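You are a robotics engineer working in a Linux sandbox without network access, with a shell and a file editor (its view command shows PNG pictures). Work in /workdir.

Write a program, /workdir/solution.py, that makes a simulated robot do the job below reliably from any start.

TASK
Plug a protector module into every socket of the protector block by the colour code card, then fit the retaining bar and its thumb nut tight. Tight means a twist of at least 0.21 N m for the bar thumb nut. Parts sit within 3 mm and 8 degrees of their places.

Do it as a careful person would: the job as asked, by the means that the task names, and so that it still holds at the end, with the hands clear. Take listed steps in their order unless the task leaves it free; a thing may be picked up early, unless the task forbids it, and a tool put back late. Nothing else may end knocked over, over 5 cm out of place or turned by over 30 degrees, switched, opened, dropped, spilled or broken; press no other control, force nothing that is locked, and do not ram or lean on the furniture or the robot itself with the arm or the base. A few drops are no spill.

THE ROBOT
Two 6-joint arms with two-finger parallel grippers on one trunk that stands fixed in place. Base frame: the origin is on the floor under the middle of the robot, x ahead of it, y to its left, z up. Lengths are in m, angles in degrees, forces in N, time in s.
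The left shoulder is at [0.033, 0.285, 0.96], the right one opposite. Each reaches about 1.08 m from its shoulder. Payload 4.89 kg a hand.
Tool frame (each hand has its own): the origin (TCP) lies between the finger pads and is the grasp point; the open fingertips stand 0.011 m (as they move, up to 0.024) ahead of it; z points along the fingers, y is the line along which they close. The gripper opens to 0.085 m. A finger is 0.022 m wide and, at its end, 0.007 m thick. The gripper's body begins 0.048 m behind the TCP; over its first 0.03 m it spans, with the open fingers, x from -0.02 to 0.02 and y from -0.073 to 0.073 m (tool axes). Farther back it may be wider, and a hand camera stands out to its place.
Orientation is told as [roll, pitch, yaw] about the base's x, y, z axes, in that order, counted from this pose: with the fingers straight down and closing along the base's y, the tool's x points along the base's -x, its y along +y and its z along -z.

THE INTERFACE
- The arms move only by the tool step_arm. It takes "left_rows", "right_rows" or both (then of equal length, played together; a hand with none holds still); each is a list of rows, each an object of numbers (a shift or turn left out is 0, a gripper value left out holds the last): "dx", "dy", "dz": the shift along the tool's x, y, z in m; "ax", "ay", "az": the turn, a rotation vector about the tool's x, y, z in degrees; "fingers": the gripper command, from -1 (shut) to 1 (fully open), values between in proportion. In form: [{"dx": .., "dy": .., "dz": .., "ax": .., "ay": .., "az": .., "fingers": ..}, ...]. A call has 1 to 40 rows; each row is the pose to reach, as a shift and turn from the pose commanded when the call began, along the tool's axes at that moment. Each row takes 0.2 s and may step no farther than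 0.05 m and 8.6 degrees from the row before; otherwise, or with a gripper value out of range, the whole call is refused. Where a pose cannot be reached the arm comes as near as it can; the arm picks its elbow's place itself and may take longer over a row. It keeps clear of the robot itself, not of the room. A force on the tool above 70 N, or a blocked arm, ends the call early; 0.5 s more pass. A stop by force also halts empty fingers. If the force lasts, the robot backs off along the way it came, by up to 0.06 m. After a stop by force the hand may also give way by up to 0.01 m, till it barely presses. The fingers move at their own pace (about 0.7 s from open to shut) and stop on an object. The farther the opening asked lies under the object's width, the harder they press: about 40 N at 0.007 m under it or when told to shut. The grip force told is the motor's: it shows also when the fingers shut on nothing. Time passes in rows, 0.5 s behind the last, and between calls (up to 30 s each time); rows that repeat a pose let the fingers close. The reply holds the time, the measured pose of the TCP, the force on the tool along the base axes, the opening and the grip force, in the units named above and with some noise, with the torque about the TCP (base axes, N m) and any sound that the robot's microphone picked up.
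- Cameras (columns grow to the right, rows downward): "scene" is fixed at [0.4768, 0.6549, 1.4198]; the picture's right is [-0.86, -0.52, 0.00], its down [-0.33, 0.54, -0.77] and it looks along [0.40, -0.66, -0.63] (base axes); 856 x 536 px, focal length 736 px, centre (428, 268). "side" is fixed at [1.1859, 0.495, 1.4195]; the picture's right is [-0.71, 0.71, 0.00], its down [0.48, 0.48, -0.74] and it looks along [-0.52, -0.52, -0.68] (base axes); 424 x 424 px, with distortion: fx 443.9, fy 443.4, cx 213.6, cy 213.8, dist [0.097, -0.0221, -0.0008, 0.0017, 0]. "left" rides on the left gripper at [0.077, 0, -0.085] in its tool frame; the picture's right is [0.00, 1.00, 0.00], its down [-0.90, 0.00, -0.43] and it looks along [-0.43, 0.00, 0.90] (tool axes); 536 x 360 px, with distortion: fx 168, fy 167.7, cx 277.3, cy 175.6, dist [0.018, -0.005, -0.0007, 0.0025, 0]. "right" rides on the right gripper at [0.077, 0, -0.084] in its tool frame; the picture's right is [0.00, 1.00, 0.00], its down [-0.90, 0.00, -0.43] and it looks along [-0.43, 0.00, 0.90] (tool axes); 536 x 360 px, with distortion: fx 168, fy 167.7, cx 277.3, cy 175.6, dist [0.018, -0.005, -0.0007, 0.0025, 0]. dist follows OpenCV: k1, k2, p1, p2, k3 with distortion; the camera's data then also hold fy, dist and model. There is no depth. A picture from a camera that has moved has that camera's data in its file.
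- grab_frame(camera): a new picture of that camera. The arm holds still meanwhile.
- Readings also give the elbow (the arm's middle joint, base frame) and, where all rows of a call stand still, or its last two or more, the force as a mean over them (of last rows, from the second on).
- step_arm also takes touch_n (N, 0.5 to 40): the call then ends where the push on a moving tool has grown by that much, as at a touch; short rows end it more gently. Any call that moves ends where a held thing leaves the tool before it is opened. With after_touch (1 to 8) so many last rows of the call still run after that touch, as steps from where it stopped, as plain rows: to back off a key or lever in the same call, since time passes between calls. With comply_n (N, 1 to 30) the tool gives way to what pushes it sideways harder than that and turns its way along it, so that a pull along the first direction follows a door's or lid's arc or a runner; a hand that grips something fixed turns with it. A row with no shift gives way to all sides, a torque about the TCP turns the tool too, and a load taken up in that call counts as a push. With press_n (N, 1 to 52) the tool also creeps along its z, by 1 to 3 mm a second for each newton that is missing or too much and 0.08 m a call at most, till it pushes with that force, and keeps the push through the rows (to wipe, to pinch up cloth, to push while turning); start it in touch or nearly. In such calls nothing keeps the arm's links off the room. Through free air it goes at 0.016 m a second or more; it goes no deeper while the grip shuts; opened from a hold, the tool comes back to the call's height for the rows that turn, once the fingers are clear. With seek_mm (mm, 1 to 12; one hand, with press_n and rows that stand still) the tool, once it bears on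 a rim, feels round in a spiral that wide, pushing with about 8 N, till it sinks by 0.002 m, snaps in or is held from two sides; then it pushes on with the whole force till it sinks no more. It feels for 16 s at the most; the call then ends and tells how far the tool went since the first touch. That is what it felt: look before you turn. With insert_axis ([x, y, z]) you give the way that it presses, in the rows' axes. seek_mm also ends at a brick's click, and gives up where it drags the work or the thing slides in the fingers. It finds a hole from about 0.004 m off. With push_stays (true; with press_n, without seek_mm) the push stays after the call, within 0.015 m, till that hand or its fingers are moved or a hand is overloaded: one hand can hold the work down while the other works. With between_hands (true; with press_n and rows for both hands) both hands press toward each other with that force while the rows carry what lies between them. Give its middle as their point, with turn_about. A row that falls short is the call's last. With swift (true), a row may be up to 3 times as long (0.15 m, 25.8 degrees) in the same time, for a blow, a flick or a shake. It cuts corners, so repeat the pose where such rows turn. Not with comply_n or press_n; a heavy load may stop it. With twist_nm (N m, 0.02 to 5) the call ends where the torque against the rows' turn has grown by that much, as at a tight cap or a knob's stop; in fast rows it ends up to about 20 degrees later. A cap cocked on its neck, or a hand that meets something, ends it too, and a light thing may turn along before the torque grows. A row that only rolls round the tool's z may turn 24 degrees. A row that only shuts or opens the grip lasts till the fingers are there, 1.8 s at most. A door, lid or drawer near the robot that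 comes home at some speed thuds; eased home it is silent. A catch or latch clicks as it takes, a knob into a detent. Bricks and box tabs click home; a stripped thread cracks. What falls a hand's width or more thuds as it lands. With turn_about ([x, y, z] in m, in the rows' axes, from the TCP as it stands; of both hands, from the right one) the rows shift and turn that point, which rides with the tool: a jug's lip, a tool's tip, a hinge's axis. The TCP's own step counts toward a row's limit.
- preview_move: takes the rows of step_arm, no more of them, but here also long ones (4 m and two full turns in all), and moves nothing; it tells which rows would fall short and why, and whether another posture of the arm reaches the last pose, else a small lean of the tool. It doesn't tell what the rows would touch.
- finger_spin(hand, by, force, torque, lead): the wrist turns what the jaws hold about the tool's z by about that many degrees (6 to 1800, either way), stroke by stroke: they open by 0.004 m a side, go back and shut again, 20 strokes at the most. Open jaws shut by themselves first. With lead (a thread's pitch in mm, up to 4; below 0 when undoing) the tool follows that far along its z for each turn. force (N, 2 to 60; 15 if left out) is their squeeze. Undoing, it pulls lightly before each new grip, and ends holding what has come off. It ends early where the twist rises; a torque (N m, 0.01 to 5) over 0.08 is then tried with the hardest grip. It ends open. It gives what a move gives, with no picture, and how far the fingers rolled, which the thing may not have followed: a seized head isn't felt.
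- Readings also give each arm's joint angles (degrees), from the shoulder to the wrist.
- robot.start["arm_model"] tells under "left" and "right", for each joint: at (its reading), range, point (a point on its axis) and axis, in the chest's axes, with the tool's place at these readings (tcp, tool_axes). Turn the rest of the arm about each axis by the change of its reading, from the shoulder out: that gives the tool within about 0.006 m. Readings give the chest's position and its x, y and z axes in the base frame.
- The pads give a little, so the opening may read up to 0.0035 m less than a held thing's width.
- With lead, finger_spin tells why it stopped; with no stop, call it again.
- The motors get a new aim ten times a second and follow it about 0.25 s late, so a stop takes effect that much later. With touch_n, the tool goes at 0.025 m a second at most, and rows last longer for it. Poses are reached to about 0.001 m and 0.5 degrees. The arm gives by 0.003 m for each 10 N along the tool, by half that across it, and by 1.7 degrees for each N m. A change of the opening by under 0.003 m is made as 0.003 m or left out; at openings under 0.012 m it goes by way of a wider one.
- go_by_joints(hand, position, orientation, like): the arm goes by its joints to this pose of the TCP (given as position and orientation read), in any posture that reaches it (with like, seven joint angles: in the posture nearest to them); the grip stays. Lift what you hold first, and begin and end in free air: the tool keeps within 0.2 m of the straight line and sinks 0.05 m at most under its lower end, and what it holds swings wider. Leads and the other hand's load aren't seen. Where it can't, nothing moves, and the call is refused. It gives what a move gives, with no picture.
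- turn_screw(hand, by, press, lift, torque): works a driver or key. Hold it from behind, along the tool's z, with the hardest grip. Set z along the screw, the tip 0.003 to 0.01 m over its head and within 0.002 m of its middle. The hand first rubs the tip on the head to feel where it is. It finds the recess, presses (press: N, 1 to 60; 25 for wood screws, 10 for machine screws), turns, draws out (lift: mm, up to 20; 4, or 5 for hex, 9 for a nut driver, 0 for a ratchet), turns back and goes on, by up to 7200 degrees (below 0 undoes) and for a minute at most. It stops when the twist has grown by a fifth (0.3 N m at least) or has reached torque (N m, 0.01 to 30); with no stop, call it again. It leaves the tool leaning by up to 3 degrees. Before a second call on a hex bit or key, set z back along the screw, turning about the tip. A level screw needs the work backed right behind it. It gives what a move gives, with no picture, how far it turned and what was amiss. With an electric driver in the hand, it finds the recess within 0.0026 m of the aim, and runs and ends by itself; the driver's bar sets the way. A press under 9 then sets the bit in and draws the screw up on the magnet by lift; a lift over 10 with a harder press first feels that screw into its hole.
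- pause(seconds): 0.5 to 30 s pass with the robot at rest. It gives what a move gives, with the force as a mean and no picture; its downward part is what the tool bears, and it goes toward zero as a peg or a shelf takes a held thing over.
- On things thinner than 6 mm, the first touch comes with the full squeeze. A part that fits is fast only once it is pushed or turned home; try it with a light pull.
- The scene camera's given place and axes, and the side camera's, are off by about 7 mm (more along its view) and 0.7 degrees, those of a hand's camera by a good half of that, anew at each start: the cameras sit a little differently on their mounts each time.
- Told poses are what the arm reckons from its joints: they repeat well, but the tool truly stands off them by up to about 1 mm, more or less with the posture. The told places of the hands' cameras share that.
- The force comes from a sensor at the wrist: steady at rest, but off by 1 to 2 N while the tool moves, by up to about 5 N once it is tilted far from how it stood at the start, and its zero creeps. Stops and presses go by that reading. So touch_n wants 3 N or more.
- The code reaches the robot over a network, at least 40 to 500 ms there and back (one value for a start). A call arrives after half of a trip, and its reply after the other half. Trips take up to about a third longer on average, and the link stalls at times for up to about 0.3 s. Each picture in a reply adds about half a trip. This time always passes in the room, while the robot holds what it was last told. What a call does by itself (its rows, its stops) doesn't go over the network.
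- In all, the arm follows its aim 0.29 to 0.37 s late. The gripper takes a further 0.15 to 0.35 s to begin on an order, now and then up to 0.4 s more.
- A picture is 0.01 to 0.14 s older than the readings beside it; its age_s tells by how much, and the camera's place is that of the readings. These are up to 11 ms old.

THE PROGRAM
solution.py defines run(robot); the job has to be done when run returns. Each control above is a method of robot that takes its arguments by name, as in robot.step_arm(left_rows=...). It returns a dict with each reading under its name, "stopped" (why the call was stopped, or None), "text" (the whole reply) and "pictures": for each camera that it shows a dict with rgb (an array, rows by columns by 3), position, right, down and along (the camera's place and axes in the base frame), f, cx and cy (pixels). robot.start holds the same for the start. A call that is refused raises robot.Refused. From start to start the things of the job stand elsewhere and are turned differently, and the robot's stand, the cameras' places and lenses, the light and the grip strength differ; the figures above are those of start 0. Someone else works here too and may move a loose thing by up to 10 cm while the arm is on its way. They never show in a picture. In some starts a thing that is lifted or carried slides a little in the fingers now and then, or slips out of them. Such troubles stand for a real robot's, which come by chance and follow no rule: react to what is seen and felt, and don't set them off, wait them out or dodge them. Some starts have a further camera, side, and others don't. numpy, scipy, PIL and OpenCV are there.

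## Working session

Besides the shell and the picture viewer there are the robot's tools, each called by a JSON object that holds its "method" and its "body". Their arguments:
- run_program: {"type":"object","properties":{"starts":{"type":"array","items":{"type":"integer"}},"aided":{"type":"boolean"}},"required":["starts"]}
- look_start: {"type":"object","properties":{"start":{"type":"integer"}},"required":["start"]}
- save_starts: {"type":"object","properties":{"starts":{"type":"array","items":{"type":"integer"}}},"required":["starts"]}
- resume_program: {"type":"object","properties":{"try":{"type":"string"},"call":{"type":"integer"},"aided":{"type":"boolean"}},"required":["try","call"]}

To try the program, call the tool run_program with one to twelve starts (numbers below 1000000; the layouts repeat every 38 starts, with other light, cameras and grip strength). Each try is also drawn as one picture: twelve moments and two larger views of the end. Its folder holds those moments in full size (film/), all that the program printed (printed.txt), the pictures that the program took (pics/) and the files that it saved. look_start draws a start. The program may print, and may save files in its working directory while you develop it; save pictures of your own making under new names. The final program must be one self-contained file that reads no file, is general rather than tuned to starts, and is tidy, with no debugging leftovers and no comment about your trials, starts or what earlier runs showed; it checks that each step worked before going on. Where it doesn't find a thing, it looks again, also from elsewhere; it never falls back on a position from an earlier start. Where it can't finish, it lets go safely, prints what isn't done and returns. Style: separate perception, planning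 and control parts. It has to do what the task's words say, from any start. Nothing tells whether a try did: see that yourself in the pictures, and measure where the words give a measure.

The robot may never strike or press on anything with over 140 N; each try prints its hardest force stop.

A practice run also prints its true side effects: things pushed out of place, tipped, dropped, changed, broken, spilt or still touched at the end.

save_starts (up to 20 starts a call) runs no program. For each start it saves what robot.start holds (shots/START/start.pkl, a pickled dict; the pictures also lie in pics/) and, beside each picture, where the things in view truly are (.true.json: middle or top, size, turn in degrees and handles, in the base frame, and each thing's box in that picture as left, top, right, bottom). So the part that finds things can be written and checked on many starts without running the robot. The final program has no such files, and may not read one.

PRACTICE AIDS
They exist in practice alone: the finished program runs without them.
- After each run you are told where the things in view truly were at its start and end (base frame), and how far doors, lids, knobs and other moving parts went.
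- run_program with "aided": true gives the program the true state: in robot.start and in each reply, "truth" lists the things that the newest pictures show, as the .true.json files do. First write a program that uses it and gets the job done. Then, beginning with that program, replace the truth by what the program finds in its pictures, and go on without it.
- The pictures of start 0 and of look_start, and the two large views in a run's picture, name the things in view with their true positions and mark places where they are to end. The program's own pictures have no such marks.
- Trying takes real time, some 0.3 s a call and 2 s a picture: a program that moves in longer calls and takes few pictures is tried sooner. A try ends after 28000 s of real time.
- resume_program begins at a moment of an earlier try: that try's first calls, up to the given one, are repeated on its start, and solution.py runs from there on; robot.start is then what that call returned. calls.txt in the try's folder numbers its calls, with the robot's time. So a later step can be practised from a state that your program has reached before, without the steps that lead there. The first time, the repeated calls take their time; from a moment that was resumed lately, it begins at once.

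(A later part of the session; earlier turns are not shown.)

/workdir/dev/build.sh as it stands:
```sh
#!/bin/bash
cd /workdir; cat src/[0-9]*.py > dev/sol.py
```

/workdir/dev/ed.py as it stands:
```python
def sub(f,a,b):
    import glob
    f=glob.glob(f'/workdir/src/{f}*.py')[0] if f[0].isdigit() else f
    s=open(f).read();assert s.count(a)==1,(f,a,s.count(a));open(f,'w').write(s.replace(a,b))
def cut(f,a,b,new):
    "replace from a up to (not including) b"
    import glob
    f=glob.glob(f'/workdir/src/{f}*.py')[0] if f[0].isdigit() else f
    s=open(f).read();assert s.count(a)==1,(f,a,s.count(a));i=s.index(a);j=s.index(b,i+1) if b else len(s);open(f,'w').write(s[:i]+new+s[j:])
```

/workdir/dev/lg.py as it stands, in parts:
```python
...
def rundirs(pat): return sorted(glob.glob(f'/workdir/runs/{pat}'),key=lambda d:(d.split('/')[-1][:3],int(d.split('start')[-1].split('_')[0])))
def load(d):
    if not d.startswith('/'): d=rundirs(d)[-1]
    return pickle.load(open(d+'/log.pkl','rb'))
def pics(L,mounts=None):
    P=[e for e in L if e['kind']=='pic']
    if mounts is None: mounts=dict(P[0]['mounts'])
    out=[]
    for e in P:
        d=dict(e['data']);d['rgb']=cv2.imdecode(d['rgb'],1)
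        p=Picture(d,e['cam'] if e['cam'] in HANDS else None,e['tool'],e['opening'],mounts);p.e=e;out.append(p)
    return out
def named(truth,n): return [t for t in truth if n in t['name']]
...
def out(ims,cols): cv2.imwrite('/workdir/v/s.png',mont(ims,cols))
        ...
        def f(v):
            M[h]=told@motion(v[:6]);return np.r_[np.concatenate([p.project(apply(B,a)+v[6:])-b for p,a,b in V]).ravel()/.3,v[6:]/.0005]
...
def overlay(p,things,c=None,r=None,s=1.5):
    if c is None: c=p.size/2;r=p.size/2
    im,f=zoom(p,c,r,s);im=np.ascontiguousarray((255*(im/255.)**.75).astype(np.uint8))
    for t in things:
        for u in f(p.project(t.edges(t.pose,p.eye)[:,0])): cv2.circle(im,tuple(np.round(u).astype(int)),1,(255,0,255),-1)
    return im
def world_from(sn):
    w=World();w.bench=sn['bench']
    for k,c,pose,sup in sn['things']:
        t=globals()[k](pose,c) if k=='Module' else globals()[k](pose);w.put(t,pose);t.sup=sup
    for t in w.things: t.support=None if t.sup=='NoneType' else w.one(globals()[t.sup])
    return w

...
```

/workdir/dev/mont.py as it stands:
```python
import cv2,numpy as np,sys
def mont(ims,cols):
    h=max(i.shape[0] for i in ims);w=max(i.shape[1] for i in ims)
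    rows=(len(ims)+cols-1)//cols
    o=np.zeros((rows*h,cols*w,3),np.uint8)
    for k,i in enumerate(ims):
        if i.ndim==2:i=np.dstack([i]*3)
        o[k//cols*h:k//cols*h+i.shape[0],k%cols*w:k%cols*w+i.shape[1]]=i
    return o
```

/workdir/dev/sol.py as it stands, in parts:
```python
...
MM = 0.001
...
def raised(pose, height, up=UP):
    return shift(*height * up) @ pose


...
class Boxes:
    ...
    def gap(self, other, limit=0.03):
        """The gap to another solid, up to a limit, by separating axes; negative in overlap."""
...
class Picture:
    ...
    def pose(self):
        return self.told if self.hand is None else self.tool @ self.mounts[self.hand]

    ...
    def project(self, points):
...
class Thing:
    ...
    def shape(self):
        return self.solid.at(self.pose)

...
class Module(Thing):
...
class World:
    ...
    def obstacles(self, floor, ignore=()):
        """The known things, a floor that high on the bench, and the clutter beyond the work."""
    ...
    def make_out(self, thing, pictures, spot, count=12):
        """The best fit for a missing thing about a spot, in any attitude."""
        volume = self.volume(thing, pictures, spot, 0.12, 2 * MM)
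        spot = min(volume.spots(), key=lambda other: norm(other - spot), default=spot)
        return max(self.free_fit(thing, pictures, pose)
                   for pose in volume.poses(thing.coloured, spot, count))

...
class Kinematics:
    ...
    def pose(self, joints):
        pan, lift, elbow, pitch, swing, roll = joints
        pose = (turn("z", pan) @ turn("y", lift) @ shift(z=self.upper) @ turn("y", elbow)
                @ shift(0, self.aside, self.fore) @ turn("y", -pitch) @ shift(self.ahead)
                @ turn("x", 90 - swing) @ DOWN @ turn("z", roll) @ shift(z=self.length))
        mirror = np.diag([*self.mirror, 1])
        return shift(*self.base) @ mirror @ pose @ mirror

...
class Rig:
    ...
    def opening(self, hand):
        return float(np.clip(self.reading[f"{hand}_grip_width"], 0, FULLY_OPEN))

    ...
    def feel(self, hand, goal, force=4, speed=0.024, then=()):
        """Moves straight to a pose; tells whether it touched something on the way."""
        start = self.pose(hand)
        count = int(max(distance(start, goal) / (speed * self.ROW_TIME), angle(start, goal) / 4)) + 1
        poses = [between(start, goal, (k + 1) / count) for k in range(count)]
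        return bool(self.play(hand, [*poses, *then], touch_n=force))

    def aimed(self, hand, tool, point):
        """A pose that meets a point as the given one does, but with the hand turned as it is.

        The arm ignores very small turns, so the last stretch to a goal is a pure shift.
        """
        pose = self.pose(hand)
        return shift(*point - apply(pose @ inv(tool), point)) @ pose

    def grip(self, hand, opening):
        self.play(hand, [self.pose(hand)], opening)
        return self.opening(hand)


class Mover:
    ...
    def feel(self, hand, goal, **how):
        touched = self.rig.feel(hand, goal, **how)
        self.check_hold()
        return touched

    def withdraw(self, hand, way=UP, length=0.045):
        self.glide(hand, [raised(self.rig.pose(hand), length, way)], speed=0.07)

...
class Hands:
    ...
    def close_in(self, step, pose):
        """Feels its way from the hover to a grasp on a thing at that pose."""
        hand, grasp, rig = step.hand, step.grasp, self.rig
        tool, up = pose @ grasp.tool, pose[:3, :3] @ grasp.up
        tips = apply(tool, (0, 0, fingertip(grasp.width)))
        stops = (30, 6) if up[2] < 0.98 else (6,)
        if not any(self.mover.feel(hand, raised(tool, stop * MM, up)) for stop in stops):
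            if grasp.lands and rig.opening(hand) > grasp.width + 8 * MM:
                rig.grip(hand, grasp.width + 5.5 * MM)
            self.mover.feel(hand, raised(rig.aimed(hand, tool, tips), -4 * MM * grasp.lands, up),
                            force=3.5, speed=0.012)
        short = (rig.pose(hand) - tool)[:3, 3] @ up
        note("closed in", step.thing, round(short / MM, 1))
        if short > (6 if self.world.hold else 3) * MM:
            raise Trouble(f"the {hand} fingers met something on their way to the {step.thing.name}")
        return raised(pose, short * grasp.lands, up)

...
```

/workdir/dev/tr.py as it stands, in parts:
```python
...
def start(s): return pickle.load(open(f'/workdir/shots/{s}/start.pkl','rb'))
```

```bash
cd /workdir; for d in runs/015_*; do echo "== $d"; grep -E "INJECT|Trying|studied|shove|Done|Not done|Error|route None" $d/out.txt | grep -v slipped | sed 's/moved \[[^]]*\]//' | cut -c1-150 | head -24; done
```

```text
== runs/015_start10
INJECT black module handle [ 0.81 -0.13  0.78]
   #81 t168 studied black module 0.28/188  err(-0.8 -0.2 0.0 2.3° tilt 0) 5
   #91 t186 studied black module 0.08/356  err(-154.7 -4.1 69.2 -36.2° tilt 90) 5
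INJECT red module handle [0.81 0.19 0.82]
   #185 t398 studied red module 0.82/277  err(-0.4 -0.1 -0.3 2.0° tilt 0) 2
   #212 t449 studied red module 0.56/379  err(-1.3 -0.4 1.4 0.1° tilt 90) 2
   #222 t469 studied red module 0.13/113  err(106.7 45.5 16.4 -1.3° tilt 1) 2
   #240 t517 studied red module 0.51/372  err(-1.4 -0.3 4.6 -0.2° tilt 90) 1
   #264 t575 studied red module 0.30/240  err(257.6 110.8 -14.8 0.6° tilt 0) 1
INJECT red module handle [0.81 0.16 0.82]
   #297 t657 studied red module 0.80/346  err(-0.5 -0.7 -0.4 79.3° tilt 90) 3
 #399 t897 route None
   #417 t931 studied red module 0.55/376  err(-1.6 0.1 3.0 0.3° tilt 90) 2
   #427 t950 studied red module 0.14/109  err(106.8 -24.5 16.1 -1.1° tilt 0) 2
   #445 t998 studied red module 0.53/380  err(-1.7 -0.1 1.3 -0.1° tilt 90) 1
   #469 t1054 studied red module 0.27/277  err(217.1 92.0 -12.3 12.2° tilt 0) 1
 #469 t1054 route None
   #487 t1093 studied red module 0.54/378  err(-1.6 -0.4 1.9 -0.3° tilt 90) 2
   #497 t1111 studied red module 0.03/136  err(109.5 -33.1 23.0 46.7° tilt 0) 2
   #515 t1159 studied red module 0.54/381  err(-1.4 -0.1 1.1 -0.4° tilt 90) 1
INJECT retaining bar end [0.86 0.06 0.83]
 #572 t1300 route None
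Not done: fitting the retaining bar, tightening the thumb nut; not found or out of reach: retaining bar.
== runs/015_start13
Trying again: the left hand missed the black module.
   #68 t146 studied black module 0.94/185  err(-0.0 0.1 0.3 -0.9° tilt 0) 7
Trying again: the right hand missed the blue module.
   #97 t200 studied blue module 0.81/194  err(0.6 -0.3 1.2 -0.2° tilt 0) 2
Trying again: the right hand missed the black module.
   #157 t328 studied black module 0.88/189  err(-0.3 -0.3 0.0 0.4° tilt 0) 10
INJECT black module handle [0.82 0.09 0.82]
   #248 t517 studied black module 0.79/315  err(-0.3 -0.3 0.1 36.7° tilt 90) 6
INJECT blue module shoulder [ 0.92 -0.01  0.79]
   #302 t647 studied blue module 0.73/367  err(0.4 0.5 1.2 0.4° tilt 90) 4
INJECT thumb nut head [ 0.86 -0.25  0.78]
   #400 t945 studied thumb nut 0.33/667  err(224.4 1.4 14.5 -35.7° tilt 180) 3
   #410 t968 studied thumb nut 0.36/561  err(1.6 -2.5 -1.9 70.6° tilt 180) 3
Trying again: the left hand missed the thumb nut.
   #439 t1039 studied thumb nut 0.12/484  err(-170.5 -11.7 73.2 49.3° tilt 180) 1
Trying again: the right hand missed the thumb nut.
   #466 t1104 studied thumb nut 0.31/586  err(-1.6 3.0 -2.5 -12.0° tilt 180) 4
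   #476 t1121 studied thumb nut 0.13/573  err(-97.4 55.9 67.4 43.3° tilt 180) 4
Trying again: the left hand missed the thumb nut.
   #504 t1187 studied thumb nut 0.08/385  err(-66.2 176.6 68.7 57.7° tilt 180) 2
Trying again: the left hand did not get through (it fell short).
   #526 t1225 studied thumb nut 0.09/541  err(-166.9 11.7 71.9 89.4° tilt 180) 1
Trying again: the right hand missed the thumb nut.
   #552 t1287 studied thumb nut 0.27/451  err(-1.3 -2.8 -4.8 -16.9° tilt 180) 4
== runs/015_start16
Trying again: the left hand missed the red module.
   #137 t300 studied red module 0.77/189  err(0.3 0.1 -0.1 -0.1° tilt 0) 1
Trying again: the right hand missed the blue module.
   #166 t360 studied blue module 0.85/189  err(0.5 -0.1 0.3 -0.1° tilt 0) 2
INJECT blue module handle [ 0.88 -0.03  0.77]
   #195 t417 studied blue module 0.28/274  err(1.9 0.1 11.9 2.9° tilt 0) 4
   #205 t433 studied blue module 0.22/372  err(106.4 34.3 -0.8 65.0° tilt 90) 4
INJECT green module handle [0.85 0.19 0.82]
   #267 t560 studied green module 0.72/334  err(-0.5 -0.2 -2.1 -80.4° tilt 90) 2
INJECT black module edges [ 0.81 -0.11  0.82]
   #333 t725 studied black module 0.73/373  err(0.4 0.4 -0.1 0.6° tilt 90) 13
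 #390 t869 route None
   #408 t902 studied green module 0.73/337  err(-0.6 -0.1 -2.1 -37.2° tilt 90) 2
 #408 t902 route None
   #426 t938 studied green module 0.71/335  err(-0.5 -0.2 -2.4 -80.3° tilt 90) 1
 #426 t938 route None
Not done: plugging in the modules, fitting the retaining bar, tightening the thumb nut; not found or out of reach: green module.
== runs/015_start18
INJECT green module handle [ 0.82 -0.16  0.78]
   #121 t272 studied green module 0.30/279  err(-0.0 -1.7 16.8 -27.4° tilt 0) 1
   #180 t402 studied red module 0.74/363  err(0.8 0.2 -0.1 0.7° tilt 83) 2
INJECT red module edges [ 0.82 -0.05  0.77]
   #268 t623 studied red module 0.69/357  err(-0.6 0.3 -0.2 0.3° tilt 83) 2
   #377 t904 studied thumb nut 0.74/375  err(0.5 -0.7 -0.2 53.4° tilt 0) 7
INJECT thumb nut head [ 0.81 -0.24  0.76]
   #404 t971 studied thumb nut 0.75/512  err(-0.5 0.1 -0.7 -40.2° tilt 64) 7
Done: every socket has its module, the bar is on and the thumb nut is tight.
== runs/015_start25
INJECT black module handle [ 0.76 -0.04  0.82]
   #55 t126 studied black module 0.88/277  err(0.6 0.6 -0.0 0.0° tilt 0) 5
INJECT black module handle [ 0.75 -0.1   0.78]
   #96 t206 studied black module 0.31/181  err(0.7 0.4 0.7 0.3° tilt 0) 6
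   #106 t224 studied black module 0.29/258  err(-47.2 36.6 5.0 80.9° tilt 90) 6
Trying again: the right hand missed the green module.
   #202 t421 studied green module 0.74/192  err(0.2 0.4 0.7 0.6° tilt 0) 1
INJECT green module handle [ 0.83 -0.08  0.82]
   #231 t472 studied green module 0.77/317  err(-0.3 -0.4 -0.4 82.2° tilt 90) 1
Trying again: the left hand missed the red module.
   #260 t531 studied red module 0.79/187  err(0.8 0.4 1.3 0.0° tilt 0) 1
Trying again: the left hand missed the blue module.
   #288 t590 studied blue module 0.80/190  err(1.2 0.9 2.0 -0.2° tilt 0) 5
Trying again: the right hand missed the green module.
   #342 t701 studied green module 0.73/190  err(-0.2 0.3 0.2 1.5° tilt 0) 1
Trying again: the left hand missed the green module.
   #372 t762 studied green module 0.77/180  err(0.1 -0.1 1.9 -1.8° tilt 0) 1
Trying again: the left hand missed the red module.
   #447 t926 studied red module 0.80/182  err(1.3 0.2 1.1 0.8° tilt 0) 1
Done: every socket has its module, the bar is on and the thumb nut is tight.
== runs/015_start28
   #44 t103 studied black module 0.84/378  err(0.6 -0.0 -0.4 -0.8° tilt 90) 4
INJECT green module handle [ 0.85 -0.06  0.82]
   #127 t273 studied green module 0.78/344  err(0.4 -0.4 -0.6 -1.2° tilt 92) 2
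INJECT blue module shoulder [ 0.82 -0.23  0.82]
   #253 t561 studied blue module 0.74/381  err(-0.3 0.1 0.8 -0.9° tilt 90) 1
INJECT blue module handle [ 0.82 -0.08  0.85]
   #291 t648 studied blue module 0.32/358  err(168.5 -146.8 4.8 24.5° tilt 96) 2
   #301 t665 studied blue module 0.33/299  err(174.0 -138.3 17.5 -83.3° tilt 96) 2
   #314 t705 studied blue module 0.26/103  err(94.5 11.6 -4.8 -0.9° tilt 0) 5
   #324 t722 studied blue module 0.25/98  err(93.1 13.9 -8.1 -0.2° tilt 0) 5
   #343 t772 studied blue module 0.29/275  err(169.2 -151.3 13.8 -58.1° tilt 96) 3
   #353 t789 studied blue module 0.32/359  err(213.5 -159.9 2.8 11.4° tilt 96) 3
   #366 t824 studied blue module 0.16/357  err(165.2 31.0 39.2 23.3° tilt 0) 2
   #377 t849 studied blue module 0.17/379  err(206.8 -7.2 0.0 -31.2° tilt 96) 2
Trying again: the right hand missed the green module.
   #420 t962 studied green module 0.77/360  err(-0.4 0.2 0.2 0.2° tilt 97) 1
 #456 t1066 route None
   #475 t1102 studied blue module 0.33/365  err(165.1 -189.8 -27.3 0.3° tilt 0) 1
   #488 t1141 studied blue module 0.27/93  err(93.8 14.7 -7.5 -0.8° tilt 0) 4
   #498 t1158 studied blue module 0.23/106  err(93.7 16.2 -5.5 -2.9° tilt 0) 4
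   #515 t1199 studied blue module 0.31/367  err(167.3 -208.5 -28.8 -5.8° tilt 0) 1
   #527 t1226 studied blue module 0.35/364  err(165.5 -195.5 -28.2 -6.4° tilt 0) 3
   #537 t1242 studied blue module 0.28/368  err(199.0 -66.6 -27.1 36.8° tilt 0) 3
   #552 t1282 studied blue module 0.30/364  err(154.8 108.4 -25.0 -19.8° tilt 0) 2
== runs/015_start32
INJECT red module handle [0.84 0.04 0.79]
   #68 t166 studied red module 0.46/269  err(-0.2 -0.6 0.7 0.4° tilt 43) 1
   #80 t195 studied red module 0.15/177  err(140.8 -52.7 26.4 -2.3° tilt 0) 1
   #114 t286 studied red module 0.34/361  err(151.4 4.1 -16.7 12.0° tilt 0) 1
INJECT black module handle [ 0.8 -0.   0.8]
   #144 t365 studied black module 0.36/315  err(-49.6 59.2 -11.0 8.9° tilt 0) 7
   #154 t389 studied black module 0.27/179  err(-0.1 -0.7 0.1 -0.7° tilt 0) 7
Trying again: the left hand missed the blue module.
   #238 t583 studied blue module 0.83/180  err(0.1 -0.3 1.2 -0.5° tilt 0) 4
INJECT green module handle [ 0.88 -0.01  0.78]
   #267 t646 studied green module 0.34/246  err(-1.1 1.0 14.7 16.8° tilt 0) 1
Trying again: the left hand missed the blue module.
   #323 t787 studied blue module 0.84/180  err(0.1 -0.0 1.3 -0.6° tilt 0) 4
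 #404 t1006 route None
   #422 t1042 studied red module 0.41/328  err(3.2 3.0 7.9 -88.4° tilt 39) 1
Trying again: the left fingers met something on their way to the red module.
   #471 t1166 studied red module 0.85/258  err(0.5 -0.2 0.2 -0.5° tilt 39) 1
   #494 t1223 shove retaining bar right [-45.  -5.]
INJECT retaining bar end [0.84 0.22 0.84]
INJECT thumb nut head [ 0.83 -0.14  0.77]
   #590 t1466 studied thumb nut 0.81/371  err(0.4 0.6 0.6 29.3° tilt 0) 8
Done: every socket has its module, the bar is on and the thumb nut is tight.
== runs/015_start8
   #44 t103 studied black module 0.74/382  err(-1.0 -0.2 -0.8 0.5° tilt 90) 8
INJECT blue module handle [ 0.73 -0.07  0.82]
   #85 t180 studied blue module 0.73/335  err(-1.4 0.7 -0.5 9.8° tilt 76) 3
INJECT black module edges [ 0.62 -0.    0.85]
   #209 t433 studied black module 0.10/254  err(3.1 6.8 15.3 -88.9° tilt 90) 5
   #219 t452 studied black module 0.20/273  err(23.4 -31.1 43.7 -88.9° tilt 90) 5
   #231 t492 studied black module 0.12/317  err(-207.4 -9.1 37.0 -15.8° tilt 0) 1
   #245 t555 studied black module 0.10/351  err(-142.0 -153.4 69.4 67.6° tilt 90) 1
   #257 t607 studied black module 0.19/348  err(35.9 -25.5 72.4 45.6° tilt 90) 9
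   #267 t627 studied black module 0.22/360  err(32.6 -85.9 22.0 14.8° tilt 90) 9
   #279 t679 studied black module 0.41/295  err(102.1 12.0 17.9 -28.2° tilt 90) 10
   #289 t694 studied black module 0.38/372  err(139.9 25.7 2.2 73.3° tilt 90) 10
INJECT blue module faces [ 0.73 -0.06  0.82]
   #330 t915 studied blue module 0.74/346  err(-0.3 -0.9 -0.4 62.1° tilt 90) 3
Trying again: the right fingers met something on their way to the black module.
   #390 t1072 studied black module 0.87/379  err(-1.2 -0.0 -0.7 0.0° tilt 90) 10
 #461 t1232 route None
   #479 t1262 studied black module 0.15/363  err(-63.6 -16.6 42.0 -7.1° tilt 0) 4
   #489 t1283 studied black module 0.23/355  err(-10.7 0.0 39.8 73.3° tilt 0) 4
   #501 t1330 studied black module 0.31/224  err(-1.8 30.5 -6.5 88.3° tilt 0) 5
   #511 t1346 studied black module 0.15/362  err(-169.4 2.9 39.3 56.0° tilt 0) 5
   #525 t1404 studied black module 0.13/365  err(-113.5 -210.8 40.7 -5.1° tilt 0) 4
   #535 t1423 studied black module 0.18/294  err(-72.4 -253.3 30.6 89.3° tilt 0) 4
   #548 t1464 studied black module 0.17/344  err(-106.1 -381.1 41.7 -84.6° tilt 0) 2
```

```bash
cd /workdir/dev && python - <<'E'
from lg import *
for d in rundirs('015*')+rundirs('013*start[46]*'):
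    L=[e for e in load(d) if e['kind']=='call'];o=[];F=[]
    for a,b,c in zip(L,L[1:],L[2:]):
        if a['where'].endswith('close_in>grip>play') and c['where'].endswith('take>grip>play'):
            h='left' if 'left_rows' in a['kw'] else 'right'
            if a['read'][h+'_grip_width']>.015: continue
            o.append('%s%.0f°%.1f%s'%('H' if 'hand_over' in a['where'] else '',np.degrees(np.arccos(np.prod(np.cos(np.radians(a['read'][h+'_orientation'][:2]))))),b['read'][h+'_grip_width']*1e3,'!' if c['read'][h+'_grip_width']>.01 else ''));F.append(c['read'][h+'_finger_force'])
    print(d[-7:],np.median(F),' '.join(o))
E
```

```text
_start8 44.4 0°12.4 0°12.7 0°12.1 0°12.4 0°12.7 0°12.7 0°12.7 10°15.2 10°14.3 H50°12.7 H50°12.7 H40°14.3 10°12.7 10°12.4
start10 15.05 0°12.0 0°12.8 10°14.4 11°14.8 20°12.4 20°14.0 20°12.4 30°15.2 0°12.8 30°12.4 H50°14.0 40°13.2 H60°12.4 40°14.0 H45°12.4 H50°13.2
start13 26.8 0°11.9 10°15.5! 10°15.5! 10°11.9 10°15.1 12°15.5! 10°12.2 20°14.4 30°12.2 31°12.2 1°13.0 H50°11.9 H50°13.3 H50°12.2
start16 25.7 0°11.9 0°12.2 0°12.9 0°12.2 10°15.3 10°12.2 10°15.6! 20°15.6! 20°15.6 21°15.3 20°11.9 30°15.6 8°14.3 H50°12.2 H50°12.9
start18 24.5 0°12.7 0°12.7 0°12.7 0°12.5 0°12.7 0°12.7 10°13.3 10°12.7 10°12.5 0°12.5 H45°12.5 H45°14.3 H49°15.1 H50°12.5
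start25 26.8 0°12.9 0°12.5 0°12.9 0°12.5 0°12.9 0°12.9 0°12.9 0°12.9 10°15.6! 10°14.4 10°15.6! 20°15.6! 27°12.5 11°15.6! 33°16.0! H44°12.9 H50°12.9 17°15.6! H40°12.9 37°12.5 10°12.2
start28 44.4 0°11.9 0°12.9 0°12.9 11°15.6 10°12.2 10°12.2 20°12.9 20°15.0 0°11.9 30°12.2 H50°12.9 H45°12.9 H50°12.9
start32 31.4 0°12.8 0°12.8 0°12.0 0°12.8 0°12.8 10°15.2 10°12.8 10°15.2! 20°15.2 0°12.4 30°12.8 13°15.6! H51°12.4 H50°14.4 20°14.4 13°12.8 30°12.0
start44 30.2 0°12.9 20°15.7 20°13.7 20°15.7! 30°15.7 H45°12.9 30°15.1 21°14.8 H45°12.0 20°15.1 0°12.9 30°15.1 10°15.1 H45°12.9
start49 41.35 20°12.4 30°12.8 30°14.8 H45°12.8 H45°12.8 40°14.0 40°13.2 40°14.0 H55°12.8 0°12.8 20°14.4 20°14.0 20°12.0 30°14.8 20°14.4 20°14.4
start60 41.25 0°12.8 0°12.8 0°12.8 0°12.8 0°12.8 10°14.5 11°14.1 H45°12.4 H45°12.8 H50°14.1 H45°12.8 H45°12.8
start62 39.3 10°12.9 20°15.3 30°13.3 30°11.9 H45°12.2 40°13.3 40°13.3 40°12.9 0°12.9 20°13.3 30°15.0 20°11.9 H45°14.3
start65 38.3 10°15.1 20°14.8 30°12.4 H45°12.1 30°14.8 40°13.1 40°12.8 40°15.1 40°12.4 50°16.0 H45°13.7 H55°12.8
start67 31.7 0°12.3 0°12.7 0°12.7 0°12.7 10°14.8 10°12.0 H45°12.3 H55°12.7 H45°12.0 0°12.0 H45°12.7 H46°12.7
```

```bash
cd /workdir/dev && python - <<'E'
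from ed import *
sub('64','''            self.mover.feel(hand, raised(rig.aimed(hand, tool, tips), -4 * MM * grasp.lands, up),
                            force=3.5, speed=0.012)
''','''            opening = rig.opening(hand)
            self.mover.feel(hand, raised(rig.aimed(hand, tool, tips), -4 * MM * grasp.lands, up),
                            force=3.5, speed=0.012)
            if rig.opening(hand) > opening + 1.5 * MM:  # the tips have slid past what they met
                rig.grip(hand, rig.opening(hand) + 3 * MM)
                self.mover.withdraw(hand, up, 2 * MM)
''')
E
cat > ts.py <<'E'
# show the close-ups of a study that ended at call n
from lg import *
def study_of(run,n):
    L=load(run);P=pics(L);p=[p for p in P if p.e['n']<=n][-1];P=pics(L,p.e['mounts']);Q=[p for p in P if p.e['n']<=n][-5:]
    sn=Q[-1].e['world'];w=world_from(sn);k,c,pose,sup=sn['missing'][0];t=Module(pose,c) if k=='Module' else globals()[k](pose)
    return w,t,Q
if __name__=='__main__':
  ims=[]
  for run,n,spot in eval(sys.argv[1]):
    w,t,Q=study_of(run,n);spot=np.array(spot);f=w.make_out(t,Q,spot);t.pose=f.pose;print(run,n,f.score,f.count,f.pose[:3,2],t.shape().gap(w.obstacles(0)),[(x['centre'],x['tilt']) for x in Q[-1].e['truth'] if norm(x['centre']-spot)<.03])
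    ims+=[overlay(p,[t],p.project(spot),(40,40),4) for p in Q]
  out(ims,5)
E
python - <<'E'
from lg import *
for r,n,k in (('015*start13',410,'thumb'),('015*start10',212,'protector module')):
    P=pics(load(r));p=[p for p in P if p.e['n']<=n][-1];print([(t['centre'],t['tilt']) for t in named(p.e['truth'],k) if t['tilt']>5])
E
sed -n '/#185/,/#215/p' ../runs/015_start10/out.txt | cut -c1-150; grep -n "route" ../runs/015_start10/out.txt | tail -12
```

```text
[([0.811, -0.216, 0.752], 180)]
[([0.771, -0.049, 0.75], 90), ([0.75, -0.16, 0.748], 90), ([0.733, 0.189, 0.748], 90)]
   #185 t398 studied red module 0.82/277 moved [   0.7    0.4  -48.3    0.8    0.5 -177.4] err(-0.4 -0.1 -0.3 2.0° tilt 0) 2
 #185 t398 route red module [0.81 0.19 0.77] L:handle>S7
   #187 t403 confirm protector block 0.75/313 moved [-0.4  1.1  0.   0.   0.   0.4] err(0.2 0.2 0.2 0.5° tilt 0)
   #187 t403 confirm red module 0.84/50 moved [-0.1  0.7  0.   0.   0.  -1.3] err(-0.5 0.1 -0.3 1.1° tilt 0)
   #190 t409 closed in red module -0.6
   #191 t411 took red module -0.2 err(-0.5 0.1 -0.3 0.1° tilt 0)
 #192 t413 route red module [0.81 0.19 0.82]>S7
   #193 rm>place>arrive>travel>glide>follow>play stopped in row 4 (left hand): the held thing left the tool; the commanded pose is now the measured on
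Trying again: the red module slipped out of the left hand.
   #212 t449 studied red module 0.56/379 moved [  1.2 -96.  -72.1  -6.5 121.9 128.2] err(-1.3 -0.4 1.4 0.1° tilt 90) 2
   #222 t469 studied red module 0.13/113 moved [ 92.9 145.3 -39.9  -7.6  -2.5 178.2] err(106.7 45.5 16.4 -1.3° tilt 1) 2
   #240 t517 studied red module 0.51/372 moved [   1.   -96.   -65.9   -0.6 -136.3 -116.1] err(-1.4 -0.3 4.6 -0.2° tilt 90) 1
   #264 t575 studied red module 0.30/240 moved [ -74.5  258.7  -42.1 -179.2   -0.2    2.1] err(257.6 110.8 -14.8 0.6° tilt 0) 1
 #264 t575 route red module [ 0.85 -0.14  0.75] R:handle+30>S7
   #267 t591 confirm module holder 0.86/335 moved [0.2 0.1 0.  0.  0.  0.2] err(-1.1 0.6 0.2 -0.4° tilt 0)
   #267 t591 confirm red module 0.82/27 moved [-0.4  0.1  0.   0.   0.  -0.1] err(-1.1 1.0 0.7 -0.5° tilt 0)
   #271 t598 closed in red module -0.3
   #272 t604 took red module -0.2 err(-0.1 1.0 -0.3 0.5° tilt 0)
 #273 t606 route red module [ 0.85 -0.14  0.8 ]>S7
   #275 t609 confirm protector block 0.76/137 moved [ 0.2 -0.9  0.   0.   0.  -0.4] err(-0.7 -0.1 0.2 0.1° tilt 0)
   #275 t609 held red module 0.00/0 moved [ 0.  0.  0. -0. -0.  0.] err(-0.6 -0.2 -0.1 0.2° tilt 0)
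INJECT red module handle [0.81 0.16 0.82]
Trying again: the red module slipped out of the right hand.
   #297 t657 studied red module 0.80/346 moved [ -24.3   -0.5  -46.  -126.4    2.4  127.3] err(-0.5 -0.7 -0.4 79.3° tilt 90) 3
 #297 t657 route black module [ 0.74 -0.17  0.75] R:edges-10 L:handle+10>S3
   #300 t668 confirm black module 0.79/71 moved [ 0.2  0.  -0.6  0.   0.7 -0. ] err(-1.0 -0.4 0.2 0.0° tilt 90)
   #302 t673 closed in black module -0.8
   #303 t675 took black module 0.0 err(0.0 -0.4 0.2 0.0° tilt 90)
 #304 t677 route black module [ 0.74 -0.17  0.79] L:handle+10>S3
   #310 t691 closed in black module -1.8
   #311 t696 took black module 0.2 err(-0.5 -0.1 0.8 0.6° tilt 51)
 #313 t700 route black module [ 0.84 -0.03  0.86]>S3
   #316 t708 confirm protector block 0.80/350 moved [0.2 1.2 0.  0.  0.  0.4] err(0.5 -0.3 0.2 0.5° tilt 0)
   #316 t708 held black module 0.00/0 moved [ 0.  0.  0. -0. -0.  0.] err(-0.2 0.0 0.3 0.4° tilt 0)
   #319 t717 sunk black module -0.4 snap (0, 0) err(-0.1 0.0 0.3 0.5° tilt 0)
 #321 t720 route blue module [ 0.89 -0.14  0.75] R:handle+40>S10
   #324 t729 confirm module holder 0.82/331 moved [-0.5 -0.3  0.   0.   0.  -0.1] err(-1.3 1.1 0.2 -0.5° tilt 0)
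   #324 t729 confirm blue module 0.81/38 moved [ 0.1  0.   0.   0.   0.  -1.2] err(-1.3 0.4 0.7 -1.7° tilt 0)
   #328 t737 closed in blue module -0.3
   #329 t738 took blue module 0.2 err(-0.3 1.4 -0.3 -0.7° tilt 0)
 #330 t740 route blue module [ 0.89 -0.14  0.8 ]>S10
   #332 t743 confirm protector block 0.86/422 moved [-0.7 -1.2  0.   0.   0.  -0.2] err(-0.7 0.4 0.2 0.3° tilt 0)
   #332 t743 held blue module 0.00/0 moved [ 0.  0.  0.  0.  0. -0.] err(-0.5 0.9 0.1 0.2° tilt 0)
   #335 t751 sunk blue module 0.2 snap (0, 0) err(-0.3 0.9 -0.2 0.2° tilt 0)
 #337 t756 route red module [0.81 0.19 0.77] R:faces+30 L:handle>S7
   #339 t758 confirm protector block 0.66/354 moved [0.4 0.3 0.  0.  0.  0. ] err(-0.3 -0.0 0.2 0.3° tilt 0)
   #339 t758 confirm red module 0.62/81 moved [ 0.   0.6  1.7  0.8 -0.  -0. ] err(-0.9 1.0 -0.4 60.7° tilt 90)
   #342 t764 closed in red module -0.2
   #343 t766 took red module 0.0 err(-0.9 1.0 -0.4 44.7° tilt 90)
 #344 t768 route red module [0.81 0.19 0.82] L:handle>S7
   #350 t782 closed in red module -2.5
   #351 t788 took red module -0.2 err(0.4 1.7 1.9 0.3° tilt 62)
 #353 t791 route red module [ 0.84 -0.03  0.86]>S7
   #356 t798 confirm protector block 0.84/152 moved [ 0.   0.6  0.   0.   0.  -0. ] err(0.3 -0.0 0.2 0.3° tilt 0)
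   #356 t798 held red module 0.77/21 moved [-0.9 -0.  -0.5 -0.  -0.3  0. ] err(0.4 -0.2 -0.5 0.1° tilt 1)
   #358 t806 sunk red module -0.9 snap (0, 0) err(0.4 -0.6 -0.2 0.1° tilt 0)
 #360 t809 route blue module [ 0.89 -0.1   0.75] R:handle+40>S2
   #363 t817 confirm module holder 0.83/224 moved [ 0.3  0.8  0.   0.   0.  -0. ] err(-0.5 0.8 0.2 0.4° tilt 0)
   #363 t817 confirm blue module 0.85/37 moved [-0.2  0.1  0.   0.   0.   0.1] err(-0.6 1.3 0.7 0.5° tilt 0)
   #367 t825 closed in blue module -0.5
   #368 t830 took blue module 0.2 err(-0.6 1.3 -0.3 0.5° tilt 1)
 #369 t832 route blue module [ 0.89 -0.1   0.8 ]>S2
   #371 t835 confirm protector block 0.80/268 moved [-0.5 -0.8  0.   0.   0.  -0.2] err(-0.5 0.4 0.2 0.1° tilt 0)
   #371 t835 held blue module 0.00/0 moved [0. 0. 0. 0. 0. 0.] err(-0.1 0.7 1.2 0.2° tilt 0)
   #374 t844 sunk blue module 0.5 snap (0, 0) err(-0.1 1.5 0.2 0.3° tilt 3)
 #376 t847 route black module [ 0.77 -0.06  0.75] R:faces L:handle>S1
   #378 t850 confirm black module 0.88/77 moved [ 0.  -0.  -0.2 -0.2 -0.   0. ] err(-0.9 0.1 0.2 -46.7° tilt 90)
   #381 t857 closed in black module 0.1
   #382 t859 took black module 0.0 err(-0.9 0.1 0.2 27.3° tilt 90)
 #383 t861 route black module [ 0.77 -0.06  0.8 ] L:handle>S1
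   #389 t875 closed in black module -1.9
   #390 t876 took black module 0.2 err(-0.5 0.5 -0.1 0.8° tilt 44)
 #392 t880 route black module [ 0.84 -0.03  0.86]>S1
   #395 t886 confirm protector block 0.77/201 moved [ 0.1  1.   0.   0.   0.  -0. ] err(0.5 0.4 0.2 0.1° tilt 0)
   #395 t886 held black module 0.90/19 moved [ 0.4 -0.   0.1 -0.  -0.2  0. ] err(-0.0 -0.7 0.1 0.3° tilt 0)
   #397 t893 sunk black module 0.1 snap (0, 0) err(0.2 -0.6 -0.3 -0.2° tilt 0)
 #399 t897 route None
   #417 t931 studied red module 0.55/376 moved [   0.7  -96.3  -68.8    0.2 -130.7 -122. ] err(-1.6 0.1 3.0 0.3° tilt 90) 2
   #427 t950 studied red module 0.14/109 moved [ 96.  145.2 -40.  -14.1  -1.8 178.1] err(106.8 -24.5 16.1 -1.1° tilt 0) 2
   #445 t998 studied red module 0.53/380 moved [  0.8 -96.4 -72.3  -3.2 122.8 129.8] err(-1.7 -0.1 1.3 -0.1° tilt 90) 1
   #469 t1054 studied red module 0.27/277 moved [-94.  250.9 -41.2 -21.2 157.1  29.1] err(217.1 92.0 -12.3 12.2° tilt 0) 1
 #469 t1054 route None
   #487 t1093 studied red module 0.54/378 moved [  1.1 -96.3 -71.4  -5.4 122.7 127.6] err(-1.6 -0.4 1.9 -0.3° tilt 90) 2
   #497 t1111 studied red module 0.03/136 moved [ 114.   152.4  -25.7   79.1    6.8 -128. ] err(109.5 -33.1 23.0 46.7° tilt 0) 2
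   #515 t1159 studied red module 0.54/381 moved [  0.7 -96.1 -72.2  -1.6 124.2 129.2] err(-1.4 -0.1 1.1 -0.4° tilt 90) 1
 #519 t1173 route red module [0.72 0.19 0.75] R:edges-10 L:handle+10>S4
   #522 t1185 confirm red module 0.69/71 moved [-1.2  0.  -0.1 -0.  -1.5  0. ] err(-1.5 -0.3 0.2 0.4° tilt 90)
   #524 t1190 closed in red module 0.1
   #525 t1191 took red module 0.0 err(-0.5 -0.3 0.2 -0.6° tilt 90)
 #526 t1193 route red module [0.72 0.19 0.79] L:handle+10>S4
   #532 t1209 closed in red module -1.4
   #533 t1210 took red module -0.2 err(-0.1 -0.3 0.4 0.2° tilt 51)
 #535 t1214 route red module [ 0.84 -0.03  0.86]>S4
   #538 t1222 confirm protector block 0.79/405 moved [ 0.7 -0.8  0.   0.   0.   0.2] err(-0.3 -0.3 0.2 0.3° tilt 0)
   #538 t1222 held red module 0.00/0 moved [ 0.  0.  0. -0. -0.  0.] err(-0.4 -0.2 -0.1 -0.1° tilt 1)
   #541 t1231 sunk red module 0.1 snap (0, 0) err(0.1 -1.0 -0.3 0.4° tilt 0)
   #547 t1240 confirm protector block 0.82/767 moved [-0.3  0.   0.   0.   0.  -0.1] err(-0.3 -0.0 0.2 0.3° tilt 0)
   #547 t1240 confirm protector block 0.77/747 moved [ 0.5 -0.4  0.   0.   0.  -0. ] err(-0.7 -0.6 0.2 0.2° tilt 0)
   #547 t1240 inspected black module 0.94/97 moved [ 0.7 -0.   0.  -0.5 -1.8 -0.9] err(-0.9 -0.7 -0.3 -0.7° tilt 0) 1.0
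   #547 t1240 inspected blue module 0.85/99 moved [-0.2  0.1  0.1 -1.4 -3.  -0.3] err(-0.4 -0.5 -0.3 -0.0° tilt 3) 2.5
   #547 t1240 inspected black module 0.80/94 moved [-0.5  0.4 -0.3 -0.4  0.1 -0.6] err(-0.3 0.0 -0.7 -0.4° tilt 0) 0.9
   #547 t1240 inspected red module 0.81/100 moved [ 0.  -0.6  0.  -0.   0.6  0.9] err(-0.0 -0.3 -0.3 1.2° tilt 0) 0.8
   #547 t1240 inspected green module 0.77/98 moved [-0.5  0.6 -0.3 -0.4 -2.3 -0.2] err(0.2 0.6 -0.6 0.0° tilt 1) 2.3
   #547 t1240 inspected black module 0.90/100 moved [-1.1 -0.3  0.2 -0.4  1.3  4.8] err(-0.5 0.3 -0.1 5.0° tilt 0) 2.1
   #547 t1240 inspected red module 0.82/102 moved [ 0.5 -0.2  0.7 -0.6 -1.5 -0.5] err(-1.1 -0.8 0.4 -0.3° tilt 0) 1.2
   #547 t1240 inspected black module 0.75/68 moved [ 0.7  0.1 -2.3  2.  -4.1 -3.8] err(-0.5 -1.0 -2.7 -3.6° tilt 0) 3.9
   #547 t1240 inspected green module 0.83/104 moved [-0.2  0.5 -0.6 -0.2 -0.9 -0.9] err(-0.2 -0.3 -0.9 -0.7° tilt 0) 1.3
   #547 t1240 inspected blue module 0.86/105 moved [-0.3  0.5 -0.7 -0.4 -0.3 -0.1] err(0.0 -0.3 -1.0 0.1° tilt 0) 1.2
   #547 t1240 inspected black module 0.80/82 moved [-0.6  0.6 -2.2 -0.3 -1.8 -1.4] err(0.3 0.4 -2.6 -1.2° tilt 0) 3.3
   #547 t1240 inspected blue module 0.88/102 moved [-0.7  0.5  0.5  0.5 -0.4  0.1] err(0.0 0.1 0.1 0.4° tilt 1) 1.1
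 #547 t1240 route retaining bar [ 0.95 -0.16  0.75] R:end+12>block
   #550 t1249 confirm retaining bar 0.90/93 moved [ 0.3 -0.1  0.   0.   0.  -0. ] err(-1.4 0.2 0.2 -0.2° tilt 0)
   #553 t1256 closed in retaining bar -0.0
   #554 t1258 took retaining bar 0.4 err(-0.4 0.2 0.2 -0.2° tilt 0)
 #555 t1260 route retaining bar [ 0.95 -0.16  0.8 ]>block
INJECT retaining bar end [0.86 0.06 0.83]
Trying again: the retaining bar slipped out of the right hand.
 #572 t1300 route None
Not done: fitting the retaining bar, tightening the thumb nut; not found or out of reach: retaining bar.
real 2534 cpu 223
144: #369 t832 route blue module [ 0.89 -0.1   0.8 ]>S2
148: #376 t847 route black module [ 0.77 -0.06  0.75] R:faces L:handle>S1
152: #383 t861 route black module [ 0.77 -0.06  0.8 ] L:handle>S1
155: #392 t880 route black module [ 0.84 -0.03  0.86]>S1
159: #399 t897 route None
164: #469 t1054 route None
168: #519 t1173 route red module [0.72 0.19 0.75] R:edges-10 L:handle+10>S4
172: #526 t1193 route red module [0.72 0.19 0.79] L:handle+10>S4
175: #535 t1214 route red module [ 0.84 -0.03  0.86]>S4
193: #547 t1240 route retaining bar [ 0.95 -0.16  0.75] R:end+12>block
197: #555 t1260 route retaining bar [ 0.95 -0.16  0.8 ]>block
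200: #572 t1300 route None
```

```bash
cd /workdir; wc -l src/*.py; cat dev/go.sh; cat src/70_job.py
```

```text
   189 src/10_geometry.py
    82 src/15_parts.py
   198 src/20_picture.py
   169 src/21_outline.py
   141 src/22_block.py
    59 src/23_calibration.py
    85 src/24_volume.py
   367 src/25_things.py
    65 src/40_kinematics.py
    97 src/42_planner.py
   289 src/44_grasps.py
    83 src/46_shove.py
    95 src/60_control.py
   224 src/62_mover.py
   208 src/64_hands.py
   144 src/70_job.py
  2495 total
#!/bin/bash
cd /workdir/dev; ./build.sh; cat sol.py $1 logger.py > ../solution.py; python3 -m pyflakes sol.py 2>/dev/null | grep -v "'note'"; python3 -c "import sys;sys.path.insert(0,'..');import solution"; date
# ======================================================================================
# The job
# ======================================================================================

class Job:
    PATIENCE, MOST_STEPS = 14, 120  # setbacks in one stage; steps between two setbacks

    def __init__(self, robot):
        self.start, self.world, self.rig = robot.start, World(), Rig(robot)
        planner = Planner(robot.start, self.world, self.rig.mounts)
        self.router, self.mover = Router(planner), Mover(self.rig, planner)
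        self.shover, self.lookout = Shover(self.router), Lookout(self.mover)
        self.hands = Hands(self.lookout, self.router)
        self.sockets = {}  # the name of the module that each socket is to get
        self.second_looks = 2

    def do(self):
        stages = {"finding the parts and reading the card": self.survey,
                  "plugging in the modules": lambda: self.deliver(self.sockets),
                  "fitting the retaining bar": lambda: self.deliver({BAR_SEAT: Bar.name}),
                  "tightening the thumb nut": self.fasten}
        try:
            for name, stage in list(stages.items()):
                self.persist(stage)
                del stages[name]
            print("Done: every socket has its module, the bar is on and the thumb nut is tight.")
        except Impasse as impasse:
            print(f"Not done: {', '.join(stages)}; {impasse}.")
        with contextlib.suppress(Impasse):
            self.persist(self.stand_clear)

    def persist(self, stage):
        for _ in range(self.PATIENCE):
            try:
                return stage()
            except Trouble as trouble:
                print(f"Trying again: {trouble}.")
        raise Impasse("there were too many setbacks")

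    def survey(self):
        """Finds everything, and works out which colour each socket is to get."""
        world, lookout = self.world, self.lookout
        bench = shift(0.75, 0, world.bench + BLOCK_HEIGHT)
        guesses = [find_block(Picture(data), bench, 1.0, step=3 * MM)
                   for data in self.start["pictures"].values()]
        guesses = [pose for _, pose in sorted(guesses, key=lambda guess: -guess[0])]
        hand = "left" if guesses[0][1, 3] > 0 else "right"
        world.things, world.absent = [], []
        block, card, holder = world.missing = [Block(bench), Card(bench), Holder(bench)]
        first, pictures = lookout.study_block(hand, guesses)
        world.put(block, first)
        services = lookout.read(block, block.pose, pictures, [hand])
        note("labels", services)
        block.pose, more = lookout.study_block(OTHER[hand], [first])
        block.pose[2, 3] = (block.pose[2, 3] + first[2, 3]) / 2
        world.bench = block.pose[2, 3] - BLOCK_HEIGHT
        card.pose = holder.pose = block.pose
        world.recognise(pictures, block.place)
        world.recognise(more, block.place)
        lookout.search()
        if world.absent:
            raise Trouble(f"the {world.absent[0].name} was not found")
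        code = lookout.read(card, card.pose @ CARD_FACE, pictures + more)
        modules = [Module(holder.pose, code[service]) for service in services]
        self.sockets = {seat: module.name for seat, module in zip(SOCKET_SEATS, modules)}
        world.lose(holder)
        world.missing += [Bar(holder.pose), Nut(holder.pose), *modules]
        lookout.search()
        bar = world.one(Bar)
        if bar and bar.place[2] > world.bench + REST_HEIGHT / 2:
            world.put(Rest(bar.pose), bar.pose, bar)
        note("surveyed")

    def deliver(self, wanted):
        """Brings a thing of the wanted name to each seat, and sees that it is there."""
        world = self.world
        for _ in range(self.MOST_STEPS):
            self.lookout.search()
            seated = {seat: thing for seat, name in wanted.items() for thing in world.things
                      if thing.name == name and world.one(Block) and seat.holds(thing, world)}
            if len(seated) == len(wanted):
                return self.lookout.inspect(seated.values())
            loose = [thing for thing in world.things if thing not in seated.values()]
            loose += [world.hold.thing] if world.hold else []
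            goals = {seat: [thing for thing in loose if thing.name == name]
                     for seat, name in wanted.items() if seat not in seated}
            things = list(dict.fromkeys(itertools.chain(*goals.values())))
            if not self.advance(goals, things):
                self.look_again(things + world.absent)
        raise Impasse("the work did not get on")

    def advance(self, goals, things):
        """Does the next step with one of the things toward a goal; tells whether there is one."""
        step, hold = self.router.next_step(goals), self.world.hold
        if hold:
            step = step or self.router.set_aside(hold.thing)
        elif not step or self.router.awkwardness(step) > Shover.COST:
            if clearing := self.router.make_room(things):
                step = clearing
            elif shove := self.shover.plan(things, step):
                note("shove", shove.thing, shove.hand, ((shove.end - shove.start)[:2, 3] / MM).round())
                self.shover.tries[shove.thing] += 1
                self.hands.shove(shove)
                return True
        if step:
            self.hands.perform(step)
        return bool(step)

    def look_again(self, things):
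        if not self.second_looks:
            raise Impasse("not found or out of reach: " + ", ".join(thing.name for thing in things))
        self.second_looks -= 1
        for thing in things:
            if not self.world.hold or thing is not self.world.hold.thing:
                self.world.lose(thing)

    def fasten(self):
        """Sets the nut on its stud, unless it is on there, and turns it tight."""
        self.lookout.search()
        if not self.world.one(Nut) or not self.on_stud(self.world.one(Nut)):
            self.deliver({NUT_SEAT: Nut.name})
        nut = self.world.one(Nut)
        self.hands.tighten(min((Step(nut, hand, SPINNING_GRASP) for hand in HANDS),
                               key=self.router.effort))
        self.lookout.inspect([nut])
        if not nut.fast:
            raise Trouble("the thumb nut did not come tight")

    def on_stud(self, nut):
        return self.world.one(Block) and nut.offset(NUT_HOME.pose(self.world)) < 5 * MM

    def stand_clear(self):
        """Puts down what is held, and takes both hands away from the work."""
        while self.world.hold:
            if step := self.router.set_aside(self.world.hold.thing):
                self.hands.perform(step)
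            else:
                self.hands.abandon()
        for hand in HANDS:
            self.mover.park(hand)


def run(robot):
    Job(robot).do()
```

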